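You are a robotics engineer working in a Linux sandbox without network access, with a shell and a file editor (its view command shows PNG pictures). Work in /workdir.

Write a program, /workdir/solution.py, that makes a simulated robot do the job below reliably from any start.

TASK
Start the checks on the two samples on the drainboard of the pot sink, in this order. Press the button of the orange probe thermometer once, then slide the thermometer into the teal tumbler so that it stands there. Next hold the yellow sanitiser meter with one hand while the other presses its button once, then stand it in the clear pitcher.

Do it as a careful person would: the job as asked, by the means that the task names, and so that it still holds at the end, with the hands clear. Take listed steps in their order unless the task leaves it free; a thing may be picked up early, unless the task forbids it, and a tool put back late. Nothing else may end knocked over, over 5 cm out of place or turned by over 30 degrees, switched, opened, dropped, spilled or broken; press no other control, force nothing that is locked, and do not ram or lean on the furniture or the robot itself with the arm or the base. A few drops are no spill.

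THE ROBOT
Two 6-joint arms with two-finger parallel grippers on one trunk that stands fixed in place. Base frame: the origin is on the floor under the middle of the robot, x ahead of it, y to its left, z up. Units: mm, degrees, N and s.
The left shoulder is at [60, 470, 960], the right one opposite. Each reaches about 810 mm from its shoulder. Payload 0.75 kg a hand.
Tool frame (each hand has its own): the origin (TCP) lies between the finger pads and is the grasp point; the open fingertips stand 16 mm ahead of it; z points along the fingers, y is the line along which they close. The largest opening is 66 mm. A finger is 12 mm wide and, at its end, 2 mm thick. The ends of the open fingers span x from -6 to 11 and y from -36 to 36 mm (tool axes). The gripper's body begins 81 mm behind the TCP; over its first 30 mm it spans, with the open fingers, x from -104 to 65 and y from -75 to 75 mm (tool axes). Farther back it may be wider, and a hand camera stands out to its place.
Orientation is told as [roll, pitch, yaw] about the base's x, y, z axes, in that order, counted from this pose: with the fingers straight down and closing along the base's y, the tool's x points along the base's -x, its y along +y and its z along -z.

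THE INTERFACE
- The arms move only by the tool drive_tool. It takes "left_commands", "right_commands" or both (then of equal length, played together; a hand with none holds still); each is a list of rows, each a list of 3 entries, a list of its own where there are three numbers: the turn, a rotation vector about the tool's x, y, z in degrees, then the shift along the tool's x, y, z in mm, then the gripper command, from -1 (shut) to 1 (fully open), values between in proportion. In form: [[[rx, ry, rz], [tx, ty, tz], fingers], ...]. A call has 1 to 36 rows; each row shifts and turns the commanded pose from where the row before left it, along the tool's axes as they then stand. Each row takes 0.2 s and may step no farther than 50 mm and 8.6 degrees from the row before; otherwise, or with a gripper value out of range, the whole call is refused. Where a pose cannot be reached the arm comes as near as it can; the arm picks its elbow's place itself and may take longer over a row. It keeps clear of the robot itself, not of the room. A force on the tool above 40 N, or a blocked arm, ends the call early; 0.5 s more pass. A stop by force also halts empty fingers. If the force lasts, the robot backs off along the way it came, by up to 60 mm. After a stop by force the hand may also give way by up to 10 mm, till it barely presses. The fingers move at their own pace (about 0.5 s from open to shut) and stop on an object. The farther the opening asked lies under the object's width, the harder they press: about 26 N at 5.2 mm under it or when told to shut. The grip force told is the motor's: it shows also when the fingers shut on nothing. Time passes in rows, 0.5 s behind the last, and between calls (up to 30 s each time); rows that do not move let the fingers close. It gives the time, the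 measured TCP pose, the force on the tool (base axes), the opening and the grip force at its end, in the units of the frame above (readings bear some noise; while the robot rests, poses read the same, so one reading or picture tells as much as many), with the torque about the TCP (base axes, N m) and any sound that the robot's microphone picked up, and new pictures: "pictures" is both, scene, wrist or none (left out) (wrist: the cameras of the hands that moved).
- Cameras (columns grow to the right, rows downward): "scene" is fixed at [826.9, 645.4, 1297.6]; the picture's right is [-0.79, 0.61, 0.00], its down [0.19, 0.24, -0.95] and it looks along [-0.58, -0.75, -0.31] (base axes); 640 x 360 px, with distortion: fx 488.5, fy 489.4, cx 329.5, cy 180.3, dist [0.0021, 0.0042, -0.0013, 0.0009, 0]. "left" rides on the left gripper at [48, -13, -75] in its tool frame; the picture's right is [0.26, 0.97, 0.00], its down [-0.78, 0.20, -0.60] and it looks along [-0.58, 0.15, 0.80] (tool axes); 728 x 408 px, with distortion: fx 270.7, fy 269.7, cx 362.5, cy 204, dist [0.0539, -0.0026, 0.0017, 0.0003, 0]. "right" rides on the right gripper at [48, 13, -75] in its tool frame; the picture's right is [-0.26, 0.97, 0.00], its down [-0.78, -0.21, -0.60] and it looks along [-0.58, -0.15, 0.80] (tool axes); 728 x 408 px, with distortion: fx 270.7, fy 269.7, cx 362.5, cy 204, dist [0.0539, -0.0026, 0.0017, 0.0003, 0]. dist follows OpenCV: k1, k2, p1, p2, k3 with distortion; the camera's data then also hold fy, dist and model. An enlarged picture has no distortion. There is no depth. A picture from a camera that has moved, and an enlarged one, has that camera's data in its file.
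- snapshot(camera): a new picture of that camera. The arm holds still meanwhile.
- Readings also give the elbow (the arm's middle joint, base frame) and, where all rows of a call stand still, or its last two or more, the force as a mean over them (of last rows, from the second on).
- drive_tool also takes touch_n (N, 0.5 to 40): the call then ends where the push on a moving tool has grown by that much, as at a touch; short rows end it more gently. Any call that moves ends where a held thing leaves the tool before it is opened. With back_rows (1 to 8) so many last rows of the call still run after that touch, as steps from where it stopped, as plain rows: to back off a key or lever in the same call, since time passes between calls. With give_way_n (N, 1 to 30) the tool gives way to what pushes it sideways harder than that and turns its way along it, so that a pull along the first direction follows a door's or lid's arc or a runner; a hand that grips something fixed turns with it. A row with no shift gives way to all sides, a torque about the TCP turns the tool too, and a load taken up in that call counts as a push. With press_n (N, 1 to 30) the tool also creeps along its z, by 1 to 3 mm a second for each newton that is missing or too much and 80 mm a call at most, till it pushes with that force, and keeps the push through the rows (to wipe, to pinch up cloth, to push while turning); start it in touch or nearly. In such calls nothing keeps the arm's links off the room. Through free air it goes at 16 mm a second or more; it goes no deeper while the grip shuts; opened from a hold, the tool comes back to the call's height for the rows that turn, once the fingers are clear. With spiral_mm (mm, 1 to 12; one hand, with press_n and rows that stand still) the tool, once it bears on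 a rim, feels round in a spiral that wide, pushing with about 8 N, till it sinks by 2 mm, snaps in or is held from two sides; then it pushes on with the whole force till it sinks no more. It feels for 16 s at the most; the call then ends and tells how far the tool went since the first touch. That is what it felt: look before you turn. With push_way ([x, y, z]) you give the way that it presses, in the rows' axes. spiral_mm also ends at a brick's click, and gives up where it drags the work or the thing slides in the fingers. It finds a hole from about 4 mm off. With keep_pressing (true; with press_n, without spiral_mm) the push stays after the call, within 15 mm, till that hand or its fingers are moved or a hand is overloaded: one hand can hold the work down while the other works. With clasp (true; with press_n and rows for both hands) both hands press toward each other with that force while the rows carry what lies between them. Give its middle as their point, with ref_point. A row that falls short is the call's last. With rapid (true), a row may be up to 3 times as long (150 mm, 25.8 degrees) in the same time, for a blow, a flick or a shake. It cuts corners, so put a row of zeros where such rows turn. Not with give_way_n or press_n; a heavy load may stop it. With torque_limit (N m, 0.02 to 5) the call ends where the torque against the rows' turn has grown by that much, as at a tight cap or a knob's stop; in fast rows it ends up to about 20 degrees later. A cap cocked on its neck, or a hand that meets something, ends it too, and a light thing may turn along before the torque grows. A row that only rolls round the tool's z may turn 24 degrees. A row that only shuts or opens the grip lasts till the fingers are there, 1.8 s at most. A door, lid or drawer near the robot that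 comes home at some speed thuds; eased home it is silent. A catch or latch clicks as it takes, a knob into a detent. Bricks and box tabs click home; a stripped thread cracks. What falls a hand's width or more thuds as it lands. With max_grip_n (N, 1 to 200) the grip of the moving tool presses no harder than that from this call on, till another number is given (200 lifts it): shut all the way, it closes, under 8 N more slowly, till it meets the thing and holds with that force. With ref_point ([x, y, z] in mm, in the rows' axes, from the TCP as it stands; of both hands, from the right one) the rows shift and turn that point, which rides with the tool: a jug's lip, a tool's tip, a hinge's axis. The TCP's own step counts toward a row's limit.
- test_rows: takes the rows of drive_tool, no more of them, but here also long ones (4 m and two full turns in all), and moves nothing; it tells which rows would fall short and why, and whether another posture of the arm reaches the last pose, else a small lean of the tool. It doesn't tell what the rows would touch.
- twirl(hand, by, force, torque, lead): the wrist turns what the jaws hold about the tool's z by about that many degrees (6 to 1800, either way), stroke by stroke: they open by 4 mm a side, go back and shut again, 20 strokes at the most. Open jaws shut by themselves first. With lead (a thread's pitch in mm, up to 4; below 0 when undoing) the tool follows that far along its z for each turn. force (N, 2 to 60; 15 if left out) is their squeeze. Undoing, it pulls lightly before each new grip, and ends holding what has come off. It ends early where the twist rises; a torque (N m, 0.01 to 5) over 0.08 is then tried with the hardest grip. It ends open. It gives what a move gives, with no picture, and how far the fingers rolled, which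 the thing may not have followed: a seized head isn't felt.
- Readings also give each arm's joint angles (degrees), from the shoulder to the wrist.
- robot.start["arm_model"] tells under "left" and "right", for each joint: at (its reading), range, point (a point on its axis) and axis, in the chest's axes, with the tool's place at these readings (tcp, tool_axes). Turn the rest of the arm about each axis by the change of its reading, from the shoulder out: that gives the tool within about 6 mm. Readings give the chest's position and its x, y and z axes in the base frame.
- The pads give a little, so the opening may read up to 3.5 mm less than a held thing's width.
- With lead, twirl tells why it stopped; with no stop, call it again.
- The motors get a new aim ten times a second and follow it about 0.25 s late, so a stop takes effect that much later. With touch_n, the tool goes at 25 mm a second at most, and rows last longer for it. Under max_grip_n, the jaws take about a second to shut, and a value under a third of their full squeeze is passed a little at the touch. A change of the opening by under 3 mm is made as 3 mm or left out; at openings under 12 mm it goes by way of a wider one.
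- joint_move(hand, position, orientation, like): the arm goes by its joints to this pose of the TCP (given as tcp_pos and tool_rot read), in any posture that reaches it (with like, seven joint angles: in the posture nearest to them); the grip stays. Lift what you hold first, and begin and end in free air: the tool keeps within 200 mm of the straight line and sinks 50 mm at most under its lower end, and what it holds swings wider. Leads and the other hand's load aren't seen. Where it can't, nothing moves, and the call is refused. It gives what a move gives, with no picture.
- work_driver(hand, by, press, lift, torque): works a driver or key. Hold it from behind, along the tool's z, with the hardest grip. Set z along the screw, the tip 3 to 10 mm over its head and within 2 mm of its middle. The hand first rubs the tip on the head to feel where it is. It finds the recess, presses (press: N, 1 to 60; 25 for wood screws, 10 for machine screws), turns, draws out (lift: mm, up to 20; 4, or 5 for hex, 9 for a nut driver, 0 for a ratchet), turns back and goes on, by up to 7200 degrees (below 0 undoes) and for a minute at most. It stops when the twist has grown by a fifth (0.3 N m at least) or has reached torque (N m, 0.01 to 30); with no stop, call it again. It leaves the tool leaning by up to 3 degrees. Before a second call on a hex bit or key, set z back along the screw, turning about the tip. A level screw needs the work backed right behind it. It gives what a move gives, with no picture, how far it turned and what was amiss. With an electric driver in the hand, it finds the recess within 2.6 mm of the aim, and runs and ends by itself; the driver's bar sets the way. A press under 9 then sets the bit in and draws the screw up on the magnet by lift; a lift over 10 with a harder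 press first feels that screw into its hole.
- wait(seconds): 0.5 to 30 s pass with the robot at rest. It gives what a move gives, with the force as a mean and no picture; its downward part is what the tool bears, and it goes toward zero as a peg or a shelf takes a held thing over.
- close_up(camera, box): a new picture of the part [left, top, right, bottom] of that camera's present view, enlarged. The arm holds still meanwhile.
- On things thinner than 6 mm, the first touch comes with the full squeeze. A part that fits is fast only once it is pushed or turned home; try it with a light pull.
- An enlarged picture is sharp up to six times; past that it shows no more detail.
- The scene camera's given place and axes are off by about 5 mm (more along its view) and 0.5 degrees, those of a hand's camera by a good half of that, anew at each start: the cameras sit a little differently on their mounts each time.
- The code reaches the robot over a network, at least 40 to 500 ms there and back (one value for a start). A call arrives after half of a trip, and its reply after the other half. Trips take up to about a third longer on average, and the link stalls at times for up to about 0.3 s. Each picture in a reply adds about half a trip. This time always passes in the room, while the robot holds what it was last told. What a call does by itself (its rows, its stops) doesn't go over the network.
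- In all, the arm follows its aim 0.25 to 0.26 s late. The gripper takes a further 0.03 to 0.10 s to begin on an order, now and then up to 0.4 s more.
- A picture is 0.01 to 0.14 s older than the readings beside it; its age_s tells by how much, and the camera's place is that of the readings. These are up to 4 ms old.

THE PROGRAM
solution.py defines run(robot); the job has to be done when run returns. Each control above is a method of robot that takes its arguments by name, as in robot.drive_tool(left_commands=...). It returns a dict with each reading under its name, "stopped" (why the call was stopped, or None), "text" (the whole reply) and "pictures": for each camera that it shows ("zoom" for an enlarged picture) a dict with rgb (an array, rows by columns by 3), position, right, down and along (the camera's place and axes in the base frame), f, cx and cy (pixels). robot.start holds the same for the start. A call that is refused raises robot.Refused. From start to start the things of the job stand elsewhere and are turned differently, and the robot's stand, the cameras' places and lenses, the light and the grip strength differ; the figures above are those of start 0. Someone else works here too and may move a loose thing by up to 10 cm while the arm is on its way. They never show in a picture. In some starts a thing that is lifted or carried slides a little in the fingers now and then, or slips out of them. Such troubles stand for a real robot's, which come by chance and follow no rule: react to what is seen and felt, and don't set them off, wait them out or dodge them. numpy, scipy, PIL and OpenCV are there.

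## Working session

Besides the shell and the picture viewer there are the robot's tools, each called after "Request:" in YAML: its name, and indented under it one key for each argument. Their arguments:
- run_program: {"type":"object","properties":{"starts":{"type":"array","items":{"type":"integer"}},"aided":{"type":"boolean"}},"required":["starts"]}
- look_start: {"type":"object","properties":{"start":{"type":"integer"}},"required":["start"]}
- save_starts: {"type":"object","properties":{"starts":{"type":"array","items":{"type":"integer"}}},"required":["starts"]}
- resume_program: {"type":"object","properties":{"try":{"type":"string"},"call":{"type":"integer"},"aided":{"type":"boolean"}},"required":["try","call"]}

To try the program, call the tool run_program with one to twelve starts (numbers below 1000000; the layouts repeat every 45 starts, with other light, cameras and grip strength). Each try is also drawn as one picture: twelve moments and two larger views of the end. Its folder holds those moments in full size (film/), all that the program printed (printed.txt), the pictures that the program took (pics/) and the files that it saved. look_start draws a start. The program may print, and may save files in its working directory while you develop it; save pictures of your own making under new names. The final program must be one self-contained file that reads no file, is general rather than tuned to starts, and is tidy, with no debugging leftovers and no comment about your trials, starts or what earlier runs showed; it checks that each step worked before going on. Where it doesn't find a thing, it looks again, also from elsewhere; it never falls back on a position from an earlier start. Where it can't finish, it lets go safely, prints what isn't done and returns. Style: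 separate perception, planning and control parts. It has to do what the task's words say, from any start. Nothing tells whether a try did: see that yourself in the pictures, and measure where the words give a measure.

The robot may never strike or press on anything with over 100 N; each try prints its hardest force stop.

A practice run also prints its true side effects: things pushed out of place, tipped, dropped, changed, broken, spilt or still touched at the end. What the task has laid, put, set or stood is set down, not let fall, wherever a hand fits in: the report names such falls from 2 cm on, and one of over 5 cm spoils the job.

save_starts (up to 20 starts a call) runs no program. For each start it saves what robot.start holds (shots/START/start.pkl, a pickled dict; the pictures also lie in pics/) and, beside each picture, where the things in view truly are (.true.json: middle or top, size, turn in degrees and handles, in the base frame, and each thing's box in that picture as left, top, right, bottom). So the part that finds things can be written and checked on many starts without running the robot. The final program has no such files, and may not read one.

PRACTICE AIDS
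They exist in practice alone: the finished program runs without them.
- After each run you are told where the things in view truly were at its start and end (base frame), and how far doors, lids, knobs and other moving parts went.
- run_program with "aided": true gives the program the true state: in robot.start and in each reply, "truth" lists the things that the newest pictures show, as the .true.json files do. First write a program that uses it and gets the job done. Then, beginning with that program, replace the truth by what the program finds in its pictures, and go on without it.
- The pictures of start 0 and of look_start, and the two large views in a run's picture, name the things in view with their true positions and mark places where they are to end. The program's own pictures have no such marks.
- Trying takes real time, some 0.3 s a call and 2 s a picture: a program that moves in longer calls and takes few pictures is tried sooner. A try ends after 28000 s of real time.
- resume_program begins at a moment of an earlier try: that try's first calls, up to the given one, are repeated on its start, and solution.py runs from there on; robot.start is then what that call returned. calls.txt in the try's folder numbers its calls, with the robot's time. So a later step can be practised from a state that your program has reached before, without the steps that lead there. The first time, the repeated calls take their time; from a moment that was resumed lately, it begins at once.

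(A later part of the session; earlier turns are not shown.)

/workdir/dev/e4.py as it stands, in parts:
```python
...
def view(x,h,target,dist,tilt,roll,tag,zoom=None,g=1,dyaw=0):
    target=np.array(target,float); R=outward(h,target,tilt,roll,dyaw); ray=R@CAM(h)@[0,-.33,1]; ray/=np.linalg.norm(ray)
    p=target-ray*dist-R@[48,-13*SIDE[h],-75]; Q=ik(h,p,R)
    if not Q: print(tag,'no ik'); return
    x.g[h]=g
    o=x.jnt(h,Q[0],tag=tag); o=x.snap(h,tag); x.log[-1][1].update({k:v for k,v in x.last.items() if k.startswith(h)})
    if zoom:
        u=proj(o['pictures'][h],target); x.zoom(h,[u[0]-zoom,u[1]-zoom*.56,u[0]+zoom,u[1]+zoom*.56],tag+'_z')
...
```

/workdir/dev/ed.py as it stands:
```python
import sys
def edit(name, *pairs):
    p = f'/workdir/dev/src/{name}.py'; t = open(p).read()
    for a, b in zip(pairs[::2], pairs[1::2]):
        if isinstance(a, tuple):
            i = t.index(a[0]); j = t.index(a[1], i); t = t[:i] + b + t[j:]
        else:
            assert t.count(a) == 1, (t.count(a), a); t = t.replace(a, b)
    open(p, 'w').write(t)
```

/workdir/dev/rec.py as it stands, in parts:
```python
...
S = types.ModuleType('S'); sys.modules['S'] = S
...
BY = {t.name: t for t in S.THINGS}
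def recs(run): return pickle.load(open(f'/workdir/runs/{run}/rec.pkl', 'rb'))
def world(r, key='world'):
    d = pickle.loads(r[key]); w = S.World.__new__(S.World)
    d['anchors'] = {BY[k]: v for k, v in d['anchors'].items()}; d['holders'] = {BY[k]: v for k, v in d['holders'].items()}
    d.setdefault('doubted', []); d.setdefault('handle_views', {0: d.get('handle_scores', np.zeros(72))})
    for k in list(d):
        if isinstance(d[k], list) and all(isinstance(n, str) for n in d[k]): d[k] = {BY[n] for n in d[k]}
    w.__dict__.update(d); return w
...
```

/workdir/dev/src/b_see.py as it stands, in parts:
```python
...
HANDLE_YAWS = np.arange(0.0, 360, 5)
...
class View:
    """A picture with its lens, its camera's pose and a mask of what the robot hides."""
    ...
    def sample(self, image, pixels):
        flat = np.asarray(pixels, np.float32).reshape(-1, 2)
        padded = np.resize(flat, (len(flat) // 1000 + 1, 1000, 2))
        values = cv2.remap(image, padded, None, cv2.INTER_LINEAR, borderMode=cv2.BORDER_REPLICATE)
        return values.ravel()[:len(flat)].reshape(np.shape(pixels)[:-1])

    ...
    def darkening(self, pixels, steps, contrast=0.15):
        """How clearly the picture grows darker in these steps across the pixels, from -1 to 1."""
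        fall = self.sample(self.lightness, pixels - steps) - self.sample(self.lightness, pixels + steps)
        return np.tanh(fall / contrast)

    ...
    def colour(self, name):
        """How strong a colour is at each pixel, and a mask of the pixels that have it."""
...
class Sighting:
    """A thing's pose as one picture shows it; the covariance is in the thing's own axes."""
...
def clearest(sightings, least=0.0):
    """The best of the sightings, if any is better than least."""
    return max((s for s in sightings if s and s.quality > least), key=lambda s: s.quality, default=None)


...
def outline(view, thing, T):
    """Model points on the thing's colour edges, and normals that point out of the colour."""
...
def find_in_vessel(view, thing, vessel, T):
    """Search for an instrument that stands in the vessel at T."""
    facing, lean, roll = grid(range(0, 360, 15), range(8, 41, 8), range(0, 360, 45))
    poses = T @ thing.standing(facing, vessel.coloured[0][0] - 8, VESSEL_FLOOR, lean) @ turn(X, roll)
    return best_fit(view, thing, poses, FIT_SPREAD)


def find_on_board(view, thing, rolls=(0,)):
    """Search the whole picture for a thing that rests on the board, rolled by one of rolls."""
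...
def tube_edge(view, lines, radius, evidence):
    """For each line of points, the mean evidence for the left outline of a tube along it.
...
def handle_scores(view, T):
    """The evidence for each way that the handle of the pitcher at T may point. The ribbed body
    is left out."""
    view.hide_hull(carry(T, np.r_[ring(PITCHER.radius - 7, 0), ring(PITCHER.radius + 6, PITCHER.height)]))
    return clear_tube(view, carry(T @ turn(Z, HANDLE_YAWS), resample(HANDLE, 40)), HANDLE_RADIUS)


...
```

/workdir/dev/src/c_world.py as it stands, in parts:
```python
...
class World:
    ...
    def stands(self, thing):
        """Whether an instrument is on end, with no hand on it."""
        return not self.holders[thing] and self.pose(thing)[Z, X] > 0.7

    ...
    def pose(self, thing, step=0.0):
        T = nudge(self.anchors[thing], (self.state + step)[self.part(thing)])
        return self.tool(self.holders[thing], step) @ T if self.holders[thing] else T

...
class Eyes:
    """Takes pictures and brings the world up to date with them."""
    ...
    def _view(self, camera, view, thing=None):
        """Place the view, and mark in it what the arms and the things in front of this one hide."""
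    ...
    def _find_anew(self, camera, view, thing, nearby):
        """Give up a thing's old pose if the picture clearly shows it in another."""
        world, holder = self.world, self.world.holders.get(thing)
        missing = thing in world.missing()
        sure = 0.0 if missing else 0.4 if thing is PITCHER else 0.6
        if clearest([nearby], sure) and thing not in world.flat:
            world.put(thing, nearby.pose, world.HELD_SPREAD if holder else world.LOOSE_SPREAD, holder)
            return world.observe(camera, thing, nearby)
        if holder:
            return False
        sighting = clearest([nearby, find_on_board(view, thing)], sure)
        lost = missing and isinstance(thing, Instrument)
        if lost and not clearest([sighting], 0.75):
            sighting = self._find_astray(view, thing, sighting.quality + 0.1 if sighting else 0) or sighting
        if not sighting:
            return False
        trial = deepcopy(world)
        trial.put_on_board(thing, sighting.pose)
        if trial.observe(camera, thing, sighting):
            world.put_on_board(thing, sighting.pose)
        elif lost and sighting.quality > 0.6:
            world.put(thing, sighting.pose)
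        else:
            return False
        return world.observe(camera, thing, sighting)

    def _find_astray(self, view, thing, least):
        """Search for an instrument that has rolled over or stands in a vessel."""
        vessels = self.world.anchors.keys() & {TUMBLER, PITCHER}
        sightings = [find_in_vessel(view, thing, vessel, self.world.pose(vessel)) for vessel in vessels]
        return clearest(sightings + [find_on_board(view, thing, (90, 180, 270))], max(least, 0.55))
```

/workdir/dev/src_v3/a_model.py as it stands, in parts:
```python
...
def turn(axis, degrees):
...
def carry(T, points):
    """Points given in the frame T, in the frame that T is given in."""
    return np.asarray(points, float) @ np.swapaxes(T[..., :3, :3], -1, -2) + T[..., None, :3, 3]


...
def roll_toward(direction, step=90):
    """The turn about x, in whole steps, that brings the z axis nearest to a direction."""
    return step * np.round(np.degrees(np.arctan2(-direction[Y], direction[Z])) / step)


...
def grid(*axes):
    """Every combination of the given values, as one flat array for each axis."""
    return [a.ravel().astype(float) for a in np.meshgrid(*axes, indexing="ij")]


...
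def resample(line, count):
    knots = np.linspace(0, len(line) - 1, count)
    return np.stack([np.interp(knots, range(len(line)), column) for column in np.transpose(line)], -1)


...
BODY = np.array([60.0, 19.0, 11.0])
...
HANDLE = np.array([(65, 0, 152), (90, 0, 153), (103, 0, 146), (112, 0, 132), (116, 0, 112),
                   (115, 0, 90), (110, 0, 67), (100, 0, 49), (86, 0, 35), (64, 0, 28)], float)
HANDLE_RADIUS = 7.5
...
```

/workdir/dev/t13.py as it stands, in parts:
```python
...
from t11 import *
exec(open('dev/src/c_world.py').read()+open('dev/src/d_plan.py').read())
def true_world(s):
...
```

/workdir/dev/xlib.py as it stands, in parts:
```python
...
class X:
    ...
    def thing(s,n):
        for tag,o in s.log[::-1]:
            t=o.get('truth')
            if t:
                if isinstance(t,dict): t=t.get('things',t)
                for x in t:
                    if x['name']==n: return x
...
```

Request:
run_program:
  starts: [32,62,63,51,54,55,56,59]
  aided: true

```text
start 32: the program ran to its end; ended at 459 s after 201 calls; force stops 0; side effects: teal cup was pushed out of place; picture: runs/030_start32/film.png
truly, at the start (base frame, mm): probe thermometer on key middle [451.0, 5.0, 922.0], slid to -0.0 (shut 0.0, open 4.0); probe thermometer middle [531.0, 52.0, 904.0], turned 120.0 degrees; teal cup top [432.0, 335.0, 897.0], turned -37.0 degrees; sanitiser meter middle [380.0, 111.0, 904.0], turned 180.0 degrees; sanitiser meter on key middle [380.0, 14.0, 922.0], slid to -0.0 (shut 0.0, open 4.0); pitcher middle [359.0, -132.0, 977.0], turned 176.0 degrees; tumbler middle [432.0, 335.0, 956.0], turned -37.0 degrees
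truly, at the end (base frame, mm): probe thermometer on key middle [300.0, 328.0, 921.0], slid to -0.0 (shut 0.0, open 4.0); probe thermometer middle [302.0, 330.0, 1015.0], turned 128.0 degrees; teal cup top [314.0, 340.0, 897.0], turned -68.0 degrees; sanitiser meter middle [380.0, 111.0, 904.0], turned 180.0 degrees; sanitiser meter on key middle [380.0, 14.0, 922.0], slid to -0.0 (shut 0.0, open 4.0); tumbler middle [314.0, 340.0, 956.0], turned -68.0 degrees; pitcher middle [359.0, -132.0, 977.0], turned 176.0 degrees
truly, parts that move: probe thermometer on key slides from 0 (shut) to 4 (open) mm: -0 at the start, -0 to 2.7 on the way, -0 at the end; sanitiser meter on key slides from 0 (shut) to 4 (open) mm: -0 at the start, -0 to -0 on the way, -0 at the end
Trouble: the left arm stopped: stopped in row 7 (left hand): the held thing left the tool; the commanded pose is now the measured one
EXPERIMENT drop thermometer [ 472.  155. 1133.] face [0.3 0.6 0.7] x [-0.6 -0.5  0.7]
Trouble: left the tool
Trouble: the left arm stopped: stopped in row 7 (left hand): the held thing left the tool; the commanded pose is now the measured one
Trouble: the thermometer is not over the tumbler
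Trouble: the thermometer is nowhere to be seen
Trouble: the thermometer is nowhere to be seen
Trouble: no hand gets at the thermometer
Trouble: no hand gets at the thermometer
Trouble: no hand gets at the thermometer
Trouble: no hand gets at the thermometer
Trouble: no hand gets at the thermometer
Trouble: no hand gets at the thermometer
Trouble: no hand gets at the thermometer
Not done: stand the thermometer in the tumbler; press the meter's button; stand the meter in the pitcher

start 62: the program ran to its end; ended at 293 s after 153 calls; force stops 0; side effects: none; picture: runs/030_start62/film.png
truly, at the start (base frame, mm): probe thermometer on key middle [462.0, 302.0, 922.0], slid to -0.0 (shut 0.0, open 4.0); probe thermometer middle [460.0, 210.0, 904.0], turned -2.0 degrees; teal cup top [370.0, 276.0, 897.0], turned -90.0 degrees; sanitiser meter middle [380.0, 118.0, 904.0], turned 180.0 degrees; sanitiser meter on key middle [380.0, 21.0, 922.0], slid to -0.0 (shut 0.0, open 4.0); tumbler middle [370.0, 276.0, 956.0], turned -90.0 degrees; pitcher middle [357.0, -153.0, 977.0], turned 67.0 degrees; round tub middle [800.0, 206.0, 947.0], turned -90.0 degrees
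truly, at the end (base frame, mm): probe thermometer middle [383.0, 275.0, 1009.0], turned -92.0 degrees; teal cup top [370.0, 276.0, 897.0], turned -90.0 degrees; sanitiser meter middle [355.0, -191.0, 1005.0], turned -112.0 degrees; sanitiser meter on key middle [386.0, -199.0, 1098.0], slid to -0.0 (shut 0.0, open 4.0); tumbler middle [370.0, 276.0, 956.0], turned -90.0 degrees; pitcher middle [358.0, -153.0, 977.0], turned 67.0 degrees
truly, parts that move: probe thermometer on key slides from 0 (shut) to 4 (open) mm: -0 at the start, -0 to 3.7 on the way, -0 at the end; sanitiser meter on key slides from 0 (shut) to 4 (open) mm: -0 at the start, -0 to 4 on the way, -0 at the end
EXPERIMENT drop meter [ 395. -193. 1292.] face [-1.  -0.   0.3] x [ 0.3 -0.1  1. ]
Trouble: left the tool

start 63: the program ran to its end; ended at 491 s after 223 calls; force stops 0; side effects: none; picture: runs/030_start63/film.png
truly, at the start (base frame, mm): probe thermometer on key middle [697.0, 239.0, 922.0], slid to -0.0 (shut 0.0, open 4.0); probe thermometer middle [633.0, 172.0, 904.0], turned -44.0 degrees; teal cup top [356.0, 272.0, 897.0], turned -171.0 degrees; sanitiser meter middle [460.0, 192.0, 904.0], turned 180.0 degrees; sanitiser meter on key middle [460.0, 95.0, 922.0], slid to -0.0 (shut 0.0, open 4.0); tumbler middle [356.0, 272.0, 956.0], turned -171.0 degrees; pitcher middle [394.0, -52.0, 977.0], turned -85.0 degrees
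truly, at the end (base frame, mm): probe thermometer on key middle [378.0, 274.0, 1102.0], slid to -0.0 (shut 0.0, open 4.0); probe thermometer middle [367.0, 272.0, 1009.0], turned -84.0 degrees; teal cup top [354.0, 271.0, 897.0], turned -173.0 degrees; sanitiser meter middle [379.0, -24.0, 1004.0], turned 114.0 degrees; sanitiser meter on key middle [349.0, -36.0, 1097.0], slid to -0.0 (shut 0.0, open 4.0); tumbler middle [354.0, 271.0, 956.0], turned -173.0 degrees; pitcher middle [394.0, -52.0, 977.0], turned -85.0 degrees
truly, parts that move: probe thermometer on key slides from 0 (shut) to 4 (open) mm: -0 at the start, -0 to 2.4 on the way, -0 at the end; sanitiser meter on key slides from 0 (shut) to 4 (open) mm: -0 at the start, -0 to 2.6 on the way, -0 at the end
Trouble: the left arm stopped: stopped in row 6 (left hand): the held thing left the tool; the commanded pose is now the measured one
EXPERIMENT drop thermometer [ 442.  329. 1185.] face [-0.6 -0.6  0.5] x [-0.   0.7  0.7]
Trouble: left the tool
Trouble: the left hand does not get to its place

start 51: the program ran to its end; ended at 286 s after 145 calls; force stops 0; side effects: none; picture: runs/030_start51/film.png
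truly, at the start (base frame, mm): probe thermometer on key middle [484.0, 227.0, 922.0], slid to -0.0 (shut 0.0, open 4.0); probe thermometer middle [525.0, 144.0, 904.0], turned 26.0 degrees; teal cup top [379.0, 321.0, 897.0], turned -90.0 degrees; sanitiser meter middle [360.0, 119.0, 904.0], turned 149.0 degrees; sanitiser meter on key middle [310.0, 37.0, 922.0], slid to -0.0 (shut 0.0, open 4.0); tumbler middle [379.0, 321.0, 956.0], turned -90.0 degrees; pitcher middle [371.0, -80.0, 977.0], turned 0.0 degrees
truly, at the end (base frame, mm): probe thermometer on key middle [378.0, 298.0, 1103.0], slid to -0.0 (shut 0.0, open 4.0); probe thermometer middle [380.0, 308.0, 1009.0], turned -179.0 degrees; teal cup top [379.0, 321.0, 897.0], turned -90.0 degrees; sanitiser meter middle [347.0, -114.0, 1013.0], turned -135.0 degrees; sanitiser meter on key middle [332.0, -98.0, 917.0], slid to -0.0 (shut 0.0, open 4.0); tumbler middle [379.0, 321.0, 956.0], turned -90.0 degrees; pitcher middle [371.0, -81.0, 977.0], turned 0.0 degrees
truly, parts that move: probe thermometer on key slides from 0 (shut) to 4 (open) mm: -0 at the start, -0 to 2.7 on the way, -0 at the end; sanitiser meter on key slides from 0 (shut) to 4 (open) mm: -0 at the start, -0 to 3.4 on the way, -0 at the end
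EXPERIMENT drop meter [ 321.   -7. 1208.] face [-0.2  0.8  0.5] x [-0.7 -0.5  0.5]
Trouble: left the tool

start 54: the program ran to its end; ended at 384 s after 186 calls; force stops 0; side effects: none; picture: runs/030_start54/film.png
truly, at the start (base frame, mm): probe thermometer on key middle [593.0, -119.0, 922.0], slid to -0.0 (shut 0.0, open 4.0); probe thermometer middle [509.0, -79.0, 904.0], turned -115.0 degrees; teal cup top [446.0, 103.0, 897.0], turned 37.0 degrees; sanitiser meter middle [338.0, -58.0, 904.0], turned 180.0 degrees; sanitiser meter on key middle [338.0, -155.0, 922.0], slid to -0.0 (shut 0.0, open 4.0); pitcher middle [377.0, -315.0, 977.0], turned -21.0 degrees; tumbler middle [446.0, 103.0, 956.0], turned 37.0 degrees
truly, at the end (base frame, mm): probe thermometer on key middle [463.0, 121.0, 1102.0], slid to -0.0 (shut 0.0, open 4.0); probe thermometer middle [454.0, 113.0, 1009.0], turned -47.0 degrees; teal cup top [446.0, 103.0, 897.0], turned 37.0 degrees; sanitiser meter middle [347.0, -292.0, 1004.0], turned -11.0 degrees; sanitiser meter on key middle [353.0, -260.0, 1097.0], slid to -0.0 (shut 0.0, open 4.0); pitcher middle [377.0, -315.0, 977.0], turned -21.0 degrees; tumbler middle [446.0, 103.0, 956.0], turned 37.0 degrees
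truly, parts that move: probe thermometer on key slides from 0 (shut) to 4 (open) mm: -0 at the start, -0 to 3.4 on the way, -0 at the end; sanitiser meter on key slides from 0 (shut) to 4 (open) mm: -0 at the start, -0 to 3.8 on the way, -0 at the end
EXPERIMENT drop thermometer [ 504. -221.  966.] face [-0.   0.1  1. ] x [ 0.5 -0.9  0.1]
Trouble: left the tool
Trouble: the meter is not where it was

start 55: the program ran to its end; ended at 308 s after 157 calls; force stops 0; side effects: none; picture: runs/030_start55/film.png
truly, at the start (base frame, mm): probe thermometer on key middle [572.0, 123.0, 922.0], slid to -0.0 (shut 0.0, open 4.0); probe thermometer middle [555.0, 32.0, 904.0], turned -11.0 degrees; sanitiser meter middle [433.0, 41.0, 904.0], turned 180.0 degrees; sanitiser meter on key middle [433.0, -55.0, 922.0], slid to -0.0 (shut 0.0, open 4.0); pitcher middle [538.0, -228.0, 977.0], turned -8.0 degrees; tumbler middle [471.0, 233.0, 956.0], turned 118.0 degrees; glass rinser star middle [480.0, 1110.0, 909.0], slid to -0.0 (shut 0.0, open 8.0)
truly, at the end (base frame, mm): probe thermometer on key middle [494.0, 236.0, 1103.0], slid to -0.0 (shut 0.0, open 4.0); probe thermometer middle [484.0, 235.0, 1009.0], turned -74.0 degrees; sanitiser meter middle [518.0, -221.0, 1004.0], turned -88.0 degrees; sanitiser meter on key middle [550.0, -220.0, 1097.0], slid to -0.0 (shut 0.0, open 4.0); tumbler middle [471.0, 233.0, 956.0], turned 118.0 degrees; pitcher middle [538.0, -228.0, 977.0], turned -8.0 degrees
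truly, parts that move: probe thermometer on key slides from 0 (shut) to 4 (open) mm: -0 at the start, -0 to 3 on the way, -0 at the end; sanitiser meter on key slides from 0 (shut) to 4 (open) mm: -0 at the start, -0 to 2.6 on the way, -0 at the end; glass rinser star slides from 0 (shut) to 8 (open) mm: -0 at the start, -0 to -0 on the way, -0 at the end
EXPERIMENT drop thermometer [ 554.  125. 1053.] face [-0.4 -0.1  0.9] x [0.3 0.9 0.3]
Trouble: left the tool

start 56: the program ran to its end; ended at 302 s after 158 calls; force stops 0; side effects: none; picture: runs/030_start56/film.png
truly, at the start (base frame, mm): probe thermometer on key middle [510.0, 103.0, 922.0], slid to -0.0 (shut 0.0, open 4.0); probe thermometer middle [559.0, 24.0, 904.0], turned 32.0 degrees; teal cup top [366.0, 226.0, 897.0], turned 86.0 degrees; sanitiser meter middle [412.0, 3.0, 904.0], turned 12.0 degrees; sanitiser meter on key middle [391.0, 97.0, 922.0], slid to -0.0 (shut 0.0, open 4.0); tumbler middle [366.0, 226.0, 956.0], turned 86.0 degrees; pitcher middle [412.0, -225.0, 977.0], turned 0.0 degrees
truly, at the end (base frame, mm): probe thermometer on key middle [360.0, 203.0, 1103.0], slid to -0.0 (shut 0.0, open 4.0); probe thermometer middle [364.0, 213.0, 1009.0], turned 172.0 degrees; teal cup top [366.0, 226.0, 897.0], turned 86.0 degrees; sanitiser meter middle [381.0, -214.0, 1004.0], turned 0.0 degrees; sanitiser meter on key middle [380.0, -182.0, 1097.0], slid to -0.0 (shut 0.0, open 4.0); pitcher middle [412.0, -225.0, 977.0], turned 0.0 degrees; tumbler middle [366.0, 226.0, 956.0], turned 86.0 degrees
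truly, parts that move: probe thermometer on key slides from 0 (shut) to 4 (open) mm: -0 at the start, -0 to 2.4 on the way, -0 at the end; sanitiser meter on key slides from 0 (shut) to 4 (open) mm: -0 at the start, -0 to 2.6 on the way, -0 at the end
EXPERIMENT drop meter [ 383.  -26. 1115.] face [ 0.1 -0.6  0.8] x [-0.6  0.6  0.6]
Trouble: left the tool

start 59: the program ran to its end; ended at 321 s after 177 calls; force stops 0; side effects: none; picture: runs/030_start59/film.png
truly, at the start (base frame, mm): probe thermometer on key middle [568.0, -53.0, 922.0], slid to -0.0 (shut 0.0, open 4.0); probe thermometer middle [596.0, -141.0, 904.0], turned 18.0 degrees; teal cup top [472.0, 140.0, 897.0], turned -117.0 degrees; sanitiser meter middle [337.0, -17.0, 904.0], turned -16.0 degrees; sanitiser meter on key middle [364.0, 76.0, 922.0], slid to -0.0 (shut 0.0, open 4.0); pitcher middle [364.0, -290.0, 977.0], turned 148.0 degrees; tumbler middle [472.0, 140.0, 956.0], turned -117.0 degrees
truly, at the end (base frame, mm): probe thermometer on key middle [452.0, 195.0, 1091.0], slid to -0.0 (shut 0.0, open 4.0); probe thermometer middle [467.0, 151.0, 1009.0], turned -160.0 degrees; teal cup top [472.0, 140.0, 897.0], turned -116.0 degrees; sanitiser meter middle [394.0, -295.0, 1004.0], turned -16.0 degrees; sanitiser meter on key middle [404.0, -264.0, 1097.0], slid to -0.0 (shut 0.0, open 4.0); pitcher middle [364.0, -290.0, 977.0], turned 148.0 degrees; tumbler middle [472.0, 140.0, 956.0], turned -116.0 degrees
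truly, parts that move: probe thermometer on key slides from 0 (shut) to 4 (open) mm: -0 at the start, -0 to 3.2 on the way, -0 at the end; sanitiser meter on key slides from 0 (shut) to 4 (open) mm: -0 at the start, -0 to 3.5 on the way, -0 at the end
EXPERIMENT drop meter [ 437. -125. 1106.] face [-0.2 -0.4  0.9] x [-0.5  0.8  0.3]
Trouble: left the tool
```

```bash
cd /workdir/dev && for s in 51 32; do echo == $s; awk '/TROUBLE left the tool/{c=1} c' ../runs/030_start$s/dev.txt | grep -v "park\|locate\|travel\|next_step\|drive\|settled\|see scene pitcher" | grep -v "see scene $([ $s = 51 ] && echo 'thermo\|see scene tumbler' || echo 'meter')" | head -26 | cut -c1-190; done
```

```text
== 51
[111 210] TROUBLE left the tool
[117 224]   see scene meter True  (q0.90 d[0 0 0 0 0 0] ok) (q0.90 d[0 0 0 0 0 0] ok) err [-28.3  72.9  -0.3] [  45.2 -106.3   11.3]
[117 224] stand meter pitcher
[117 224]   choose left 1.6 tip[10.   0.  -5.5] b10 s-0 w0 A180
[117 224] pick_up meter
[117 224]   choose left 1.6 tip[10.   0.  -5.5] b10 s-0 w0 A180
[120 232]   see left meter True  (q0.98 d[-6  0  5  0 -2  0] ok) err [-26.2  67.7  -5.1] [  47.6 -111.     8.4]
[122 235]   see left meter True  (q0.99 d[ 0 -1  0  1 -1  0] ok) err [-26.5  67.5  -5.3] [  47.4 -111.     8.6]
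[126 240]   see left meter True  (q0.99 d[ 0 -1  1  0  0  0] ok) err [-27.3  66.9  -5.2] [  47.8 -110.4    9.1] held tip[ 9.7  0.2 -6.8] b10 s-0 w-0 A-180
[130 258]   see left meter True  (q0.99 d[ 0  0  0 -1  0  0] ok) err [ 3.7  1.9 72.1] [   1.3    3.2 -121.3] held tip[ 9.7  0.1 -6.7] b10 s-1 w-0 A-180
[131 258]   see scene meter False  err [ 3.6  1.9 72. ] [   1.3    3.2 -121.3] held tip[ 9.7  0.1 -6.7] b10 s-1 w-0 A-180
[132 258]   see left pitcher True  (q0.99 d[ 7 -3  7 -1  0  0] ok) err [-0.   4.1] yaw 0.0 handle 0.0 n3 v4 False
[135 263]   see left meter True  (q0.99 d[0 0 0 0 0 0] ok) err [10.5 -6.9 70.7] [ -13.1   18.2 -118.9] held tip[ 9.7  0.  -6.8] b10 s-1 w-0 A-180
[136 263]   see scene meter True  (q0.97 d[ 0  5  7  1 -3  2] ok) err [10.4 -7.1 71.4] [ -13.3   18.1 -118.2] held tip[ 9.6  0.  -6.8] b10 s-1 w-0 A-180
[137 263]   see left pitcher True  (q0.96 d[ 0 -2  4  1  0  0] ok) err [0.3 3.7] yaw 0.0 handle 0.0 n3 v4 False
[138 268] let_loose left
[141 272]   see left meter False  err [ 56.9 -30.  181.2] [ 6.7 21.9  0.9]
[145 286]   see scene meter True  (q0.50 d[-46  11  -2  14 -12   7] ok) err [ 56.9 -30.  181.2] [ 6.7 21.9  0.9]
[145 286] cpu 24
== 32
[57 125] TROUBLE left the tool
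[62 138]   see scene tumbler True  (q0.74 d[ 1  3  3 -1  1  0] ok) err [-3.4 -4.2]
[62 138]   see scene thermometer True  (q0.71 d[0 0 0 0 0 0] ok) (q0.71 d[0 0 0 0 0 0] ok) err [-3.3 -7.3 -1.8] [-3.3 -7.1 -0.9]
[62 138] stand thermometer tumbler
[62 138]   choose left 1.1 tip[10.   0.  -4.7] b-10 s-8 w-0 A-90
[62 138] pick_up thermometer
[62 138]   choose left 1.1 tip[10.   0.  -4.7] b-10 s-8 w-0 A-90
[66 152]   see left thermometer True  (q0.97 d[-2  1  0  0  0  2] ok) err [-3.6 -6.5 -0.8] [-3.5 -6.3 -0.6]
[69 157]   see left thermometer True  (q0.98 d[ 1  2  0 -2  0  1] ok) err [-3.1 -6.5 -0.1] [-3.  -6.3 -0.8]
[73 164]   see left thermometer True  (q0.92 d[ 0  0  2  1 -1  1] ok) err [-4.1 -7.  -0.2] [-3.6 -6.9 -2.9] held tip[10.  1. -8.] b-9 s-7 w0 A-90
[74 167] TROUBLE the left arm stopped: stopped in row 7 (left hand): the held thing left the tool; the commanded pose is now the measured one
[80 184]   see scene tumbler True  (q0.74 d[ 2  3  3 -1  0  0] ok) err [-3.4 -4.6]
[80 184]   see scene thermometer False  
[82 186]   see left tumbler True  (q0.86 d[ 6 -1  4 -1 -2  0] ok) err [-3.8 -4. ]
[82 186]   see left thermometer True  (q0.87 d[0 0 0 0 0 0] ok) (q0.87 d[0 0 0 0 0 0] ok) err [-15.6  61.4  -8.3] [  -1.6 -123.5   -0.5]
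[82 186]   see left meter True  (q0.77 d[  8   4 -10  -2   0   0] ok) err [-5.  -5.5  0. ] [-4.8 -6.  -0. ]
[82 186]   see left pitcher False  err [-4.4  3.6] yaw 176.0 handle 175.0 n3 v3 False
[83 186] stand thermometer tumbler
[83 186]   choose left 0.2 tip[-8.   0.  -5.5] b10 s-0 w0 A180
[83 186] pick_up thermometer
[83 186]   choose left 0.2 tip[-8.   0.  -5.5] b10 s-0 w0 A180
[86 196]   see left thermometer True  (q0.92 d[ 2 -1  2 -9  1  0] ok) err [-15.6  61.4  -7.4] [  -1.6 -123.7   -0.7]
[88 199]   see left thermometer True  (q0.89 d[-5  1  0 -1  0  0] ok) err [-14.6  60.8  -7.7] [  -1.1 -124.3   -0.7]
[92 205]   see left thermometer True  (q0.84 d[ -7   0   0 -10   1   0] ok) err [-13.5  53.1  -7.9] [  -1.2 -131.    -0.1] held tip[-1.1  0.9 -6.5] b10 s-2 w0 A-180
[96 226]   see left thermometer True  (q0.79 d[ 3  0  0 -3  0  0] ok) err [  7.9 -23.3  56.1] [  -5.3   23.5 -123.3] held tip[-3.3  0.9 -6.9] b10 s-2 w0 A-180
[97 226]   see scene tumbler True  (q0.70 d[ 0  0  5 -2  1  0] ok) (q0.70 d[ 0  0  5 -2  1  0] ok) err [-4.7 -3.6]
```

```bash
cd /workdir/dev && python3 - <<'E'
from ed import edit
edit('b_see', ('''    def clear_edge(self''', '''    def colour(self'''), '''    def lined(self, pixels, steps):
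        """How clearly the edges at the pixels run across these steps, from -1 to 1."""
        angles = 2 * np.arctan2(steps[..., Y], steps[..., X])
        cosines, sines = (self.sample(image, pixels) for image in self.grain)
        return cosines * np.cos(angles) + sines * np.sin(angles)

    def clear_edge(self, pixels, steps):
        """The evidence that these steps lead out of clear plastic, which is lighter than its
        background or at least has an outline."""
        return (self.lined(pixels, steps) + self.darkening(pixels, steps, 0.04)) / 2 - 0.1

''',
"# --- Colourless things: the pitcher's handle, the tub and the board's rims ---", "# --- Colourless things: the probes, the pitcher's handle, the tub and the board's rims ---",
('def clear_tube(', 'def handle_scores('), '''def tube(view, lines, radius, evidence):
    """The evidence for both outlines of a tube along each line, or near it."""
    slips = np.c_[tuple(grid((-3, 0, 3), (-3, 0, 3), (0,)))] @ view.pose[:3, :3].T
    both_ways = np.array([lines, lines[..., ::-1, :]])
    return np.max([tube_edge(view, both_ways + slip, radius, evidence).mean(0) for slip in slips], 0)


def probe_score(view, thing, T):
    """The evidence that an instrument's probe is where the pose T has it."""
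    line = resample([(-BODY[X] - 8, 0, 0), (thing.tip_x + 25, 0, 0)], 30)
    return tube(view, carry(T, line), thing.probe_radius, view.lined)


''',
'''    return clear_tube(view, carry(T @ turn(Z, HANDLE_YAWS), resample(HANDLE, 40)), HANDLE_RADIUS)''',
'''    lines = carry(T @ turn(Z, HANDLE_YAWS), resample(HANDLE, 40))
    return tube(view, lines, HANDLE_RADIUS, view.clear_edge)''',
'clear_tube(view, rims, 2.5)', 'tube(view, rims, 2.5, view.clear_edge)')
E
cat > t74.py <<'E'
from rec import *
import glob
flat=[]
for d in sorted(glob.glob('/workdir/runs/030_start*/rec.pkl')):
    run=d.split('/')[3]; o=[]
    for r in recs(run):
        th=BY[r['thing']]
        if not isinstance(th,S.Instrument) or not r['found']: continue
        w=world(r,'after')
        if w.holders[th] or w.stands(th): continue
        v=S.Eyes(None,w)._view(r['cam'],S.View(r['pic'],np.eye(4)),th); T=w.pose(th)
        a,b=S.probe_score(v,th,T),S.probe_score(v,th,T@S.turn(2,180))
        if th in w.flat: flat.append((a-b,r['cam']=='scene',th is S.METER))
        else: o.append(f"{r['n']}{r['cam'][0]} {th.name[0]} r{S.roll_toward(T[2]):.0f} {a:.2f}/{b:.2f}")
    print(run[9:],o[:12])
F=np.array(flat)
for sc in (0,1):
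    for m in (0,1): print('scene' if sc else 'wrist','meter' if m else 'therm',(100*np.percentile(F[(F[:,1]==sc)&(F[:,2]==m),0],[0,3,10,25,50])).round())
E
python3 t74.py
```

```text
32 ['62s t r-90 0.52/-0.00', '66l t r-90 0.67/0.02', '69l t r-90 0.60/0.00', '82l t r-180 0.01/0.50', '86l t r-180 0.28/0.00', '88l t r-180 0.28/0.00', '195s t r180 0.01/0.01', '196s t r180 0.00/0.01', '197s t r180 0.02/0.01', '198s t r180 0.01/0.01', '199s t r180 -0.01/0.01', '200s t r180 0.00/0.01']
51 ['117s m r-180 -0.02/0.63', '120l m r-180 -0.01/0.00', '122l m r180 0.02/0.00']
54 []
55 []
56 []
59 []
62 []
63 []
wrist therm [-11.  -1.   3.  36.  53.]
wrist meter [-17.  -7.   9.  46.  65.]
scene therm [ 9. 21. 24. 32. 67.]
scene meter [ 1.  1.  4. 49. 61.]
```

```bash
cd /workdir/dev && python3 - <<'E'
from ed import edit
edit('b_see', ('def probe_score(', 'def handle_scores('), '''def right_way_round(view, thing, sighting):
    """From behind, only the probe tells an instrument's ends apart. Turn the sighting to suit
    it; give None if the picture does not show it."""
    poses = sighting.pose @ turn(Z, (0, 180))
    lines = carry(poses, resample([(-BODY[X] - 8, 0, 0), (thing.tip_x + 25, 0, 0)], 30))
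    scores = tube(view, lines, thing.probe_radius, view.lined)
    axes = np.kron(np.eye(2), turn(Z, 180 * scores.argmax())[:3, :3])
    turned = Sighting(poses[scores.argmax()], axes @ sighting.covariance @ axes, sighting.quality)
    return turned if np.ptp(scores) > 0.25 else None


''')
edit('c_world', '''            sighting = self._find_astray(view, thing, sighting.quality + 0.1 if sighting else 0) or sighting
''', '''            sighting = self._find_astray(view, thing, sighting)
''')
t = open('src/c_world.py').read(); t = t[:t.index('    def _find_astray(')] + '''    def _find_astray(self, view, thing, face_up):
        """Search for an instrument that has rolled over or stands in a vessel, and that suits
        the picture clearly better than the sighting with its face up."""
        world, least = self.world, max(face_up.quality + 0.1 if face_up else 0, 0.55)
        standing = [find_in_vessel(view, thing, vessel, world.pose(vessel))
                    for vessel in (TUMBLER, PITCHER) if vessel in world.anchors]
        rolled = find_on_board(view, thing, (90, 180, 270))
        best = clearest(standing + [rolled], least)
        return right_way_round(view, thing, best) if best and best is rolled else best or face_up


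'''
open('src/c_world.py', 'w').write(t)
E
awk '/TROUBLE left the tool/{c=1} c' ../runs/030_start63/dev.txt | grep -v "park\|locate\|travel\|next_step\|see scene pitcher\|see scene meter" | head -34 | cut -c1-170;  awk '/TROUBLE left the tool/{c=1} c' ../runs/030_start62/dev.txt | grep "see.* meter"| cut -c1-170
```

```text
[87 178] TROUBLE left the tool
[88 180]   drive l 2 [ 424.   326.5 1177.8] q [ 43   2  77 -46  97 -71] F 5 w 0.0   
[89 182]   drive l 9 [ 390.7  294.4 1217. ] q [ 50   4  66 -49 109 -73] F 22 w 0.0   
[90 188]   drive l 25 [ 280.7  352.9 1209.8] q [ 13 -27  90  19  99 -37] F 15 w 0.0   
[91 189]   drive l 2 [ 280.3  353.  1209.3] q [ 13 -27  90  19  99 -36] F 13 w 66.1   
[92 189]   see scene tumbler True  (q0.89 d[-2  3  2  0  0  0] ok) err [10.4 -2.6]
[92 189]   see scene thermometer True  (q0.93 d[ 0  0 -3  1  0  0] ok) (q0.93 d[ 0  0 -3  1  0  0] ok) err [ 7.8 -2.9  0. ] [ 8.3 -2.9 -0. ]
[92 189] stand thermometer tumbler
[92 189]   choose left 1.3 tip[10.   0.  -5.5] b10 s0 w0 B
[92 189]   choose left 2.8 tip[-135.     1.    -3.9] b-31 s15 w0 B
[92 189]   choose left 2.0 tip[-7.1  1.7  6.7] b8 s13 w1 B
[92 189] pick_up thermometer
[92 189]   choose left 1.3 tip[10.   0.  -5.5] b10 s0 w0 B
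[93 192]   drive l 2 [ 280.1  353.  1209.1] q [ 13 -27  90  19  99 -36] F 5 w 53.9   
[94 200]   drive l 35 [ 446.1  351.5 1000.5] q [11 13 86 12 87 70] F 13 w 53.9   
[95 200]   see left thermometer True  (q0.93 d[ 0 -2  1 -2  0  0] ok) err [ 8. -3. -0.] [ 8.1 -2.7 -0. ]
[95 200]   settled 1.2 [-0.4 -0.9 -0.7  0.1  0.2 -0.4]
[96 202]   drive l 7 [445.  348.5 949.7] q [12 15 93 12 78 68] F 8 w 53.9   
[96 202]   settled 1.6 [ 0.3 -1.3  1.  -0.3  0.1  0.2]
[97 202]   see left thermometer True  (q0.93 d[ 1  0  0 -1  0  0] ok) err [ 8.1 -2.7  0. ] [ 8.1 -2.4 -0. ]
[97 202]   settled 1.8 [ 0.9 -1.1  1.3 -0.4 -0.1  0.1]
[98 205]   drive l 5 [441.8 344.2 917. ] q [12 16 97 13 72 68] F 7 w 53.9   
[98 205]   settled 1.3 [ 0.5 -0.9 -0.8  0.2 -0.   0.2]
[99 206]   drive l 2 [441.6 343.3 916.3] q [12 16 97 13 72 68] F 7 w 37.1   
[100 208]   drive l 5 [440.9 346.1 954.8] q [12 14 93 13 79 69] F 9 w 37.1   
[101 208]   see left thermometer True  (q0.87 d[ 0 -1  1  0  1  0] ok) err [ 9.2 -2.1 -0.4] [ 8.4 -2.2  0.6] held tip[ 9.  -0.2 -6. ] b9 s-0 w-0 B
[102 216]   drive l 36 [ 420.8  300.  1201.2] q [ 42 -13  91 -39  69  69] F 15 w 37.1   
[103 219]   drive l 9 [ 399.8  287.3 1232. ] q [ 53 -15  93 -56  74  66] F 10 w 37.1   
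[104 219]   see left thermometer True  (q0.83 d[0 0 0 0 0 0] ok) err [ 8.7 -0.4  1.4] [ 8.1 -1.9  1.4] held tip[ 9.1 -0.  -6.1] b9 s-0 w-0 B
[105 219]   see scene tumbler True  (q0.90 d[-2  2  2  0  0  0] ok) err [10.  -2.3]
[105 219]   see scene thermometer True  (q0.94 d[ 1  4  2  1 -1 -3] ok) err [ 7.4 -1.   1.5] [ 7.7 -2.2  1.5] held tip[ 9.1 -0.1 -6.4] b10 s-0 w-0 B
[106 219]   see left tumbler False  err [10.6 -2.5]
[107 221]   drive l 3 [ 402.8  288.4 1223.6] q [ 52 -15  95 -56  72  67] F 16 w 37.1   
[107 221]   settled 0.8 [-0.4 -0.  -1.4 -0.4 -0.4  0. ]
[153 292]   see scene meter True  (q0.86 d[0 0 0 0 0 0] ok) (q0.86 d[0 0 0 0 0 0] ok) err [-15.3 -45.   -7.9] [ -4.3 -18.9  -4.8]
```

```bash
cd /workdir/dev; ls; wc -l src/*; cat build.sh; cat x6.py | head -60
```

```text
D.pkl
boards.pkl
build.sh
debug.py
dry.sh
dry.txt
e1.py
e2.py
e3.py
e4.py
ed.py
handle.pkl
hres.pkl
log.sh
m.png
m0.png
m1.png
m2.png
mkdata.py
mktub.py
mont.py
moves.py
rec.py
scenes0.png
scenes1.png
scenes2.png
show.py
src
src_v1
src_v2
src_v3
summ.py
survey.pkl
t1.py
t10.py
t11.py
t12.py
t13.py
t14.py
t15.py
t2.py
t20.py
t21.py
t22.py
t23.py
t24.py
t25.py
t26.py
t27.py
t28.py
t29.py
t3.py
t30.py
t31.py
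t32.py
t33.py
t34.py
t35.py
t36.py
t37.py
t4.py
t40.py
t41.py
t42.py
t43.py
t44.py
t45.py
t46.py
t47.py
t48.py
t5.py
t50.py
t51.py
t52.py
t53.py
t54.py
t55.py
t56.py
t57.py
t58.py
t6.py
t60.py
t61.py
t61.txt
t62.py
t63.py
t64.py
t65.py
t66.py
t67.py
t68.py
t7.py
t70.py
t70.txt
t71.py
t72.py
t73.py
t74.py
t8.py
t9.py
top.py
top2.py
tubs.pkl
v1.py
x.py
x1.py
x2.py
x3.py
x4.py
x5.py
x6.py
xlib.py
  309 src/a_model.py
  456 src/b_see.py
  286 src/c_world.py
  521 src/d_plan.py
  124 src/e_ctl.py
  368 src/f_job.py
 2064 total
#!/bin/bash
# build.sh [final]
cd /workdir
cat dev/src/[a-f]_*.py > solution.py
[ "$1" = final ] || cat dev/debug.py >> solution.py
[ -n "$2" ] && cat $2 >> solution.py
python3 -m py_compile solution.py && wc -l solution.py


_X = {"done": False, "armed": False}
_stand, _follow, _init = Job.stand, Arms.follow, Job.__init__
def _xinit(self, robot):
    _init(self, robot); k = int(robot.start["left_tcp_pos"][0] * 10)
    _X["thing"], _X["share"] = (THERMOMETER, METER)[k % 2], (0.35, 0.5, 0.65)[k // 2 % 3]
def _xfollow(self, hand, path, pace=1.0, eased=False):
    w = self.world; thing = w.load(hand)
    if eased and not _X["done"] and thing is _X["thing"] and w.pose(thing)[Z, 3] < 1000 and place(tool_pose(hand, path[-1]))[Z] > 1060:
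        P = np.r_[[w.angles(hand)], path]; Q = resample(P, 21); k = int(20 * _X["share"])
        _follow(self, hand, Q[1:k + 1], pace); _X["done"] = True
        T = w.pose(thing); print("EXPERIMENT drop", thing.name, place(T).round(), "face", T[:3, Z].round(1), "x", T[:3, X].round(1))
        self.open_to(hand, 60); self.open_to(hand, 0)
        raise Trouble("left the tool")
    return _follow(self, hand, path, pace, eased)
Job.__init__, Arms.follow = _xinit, _xfollow
```

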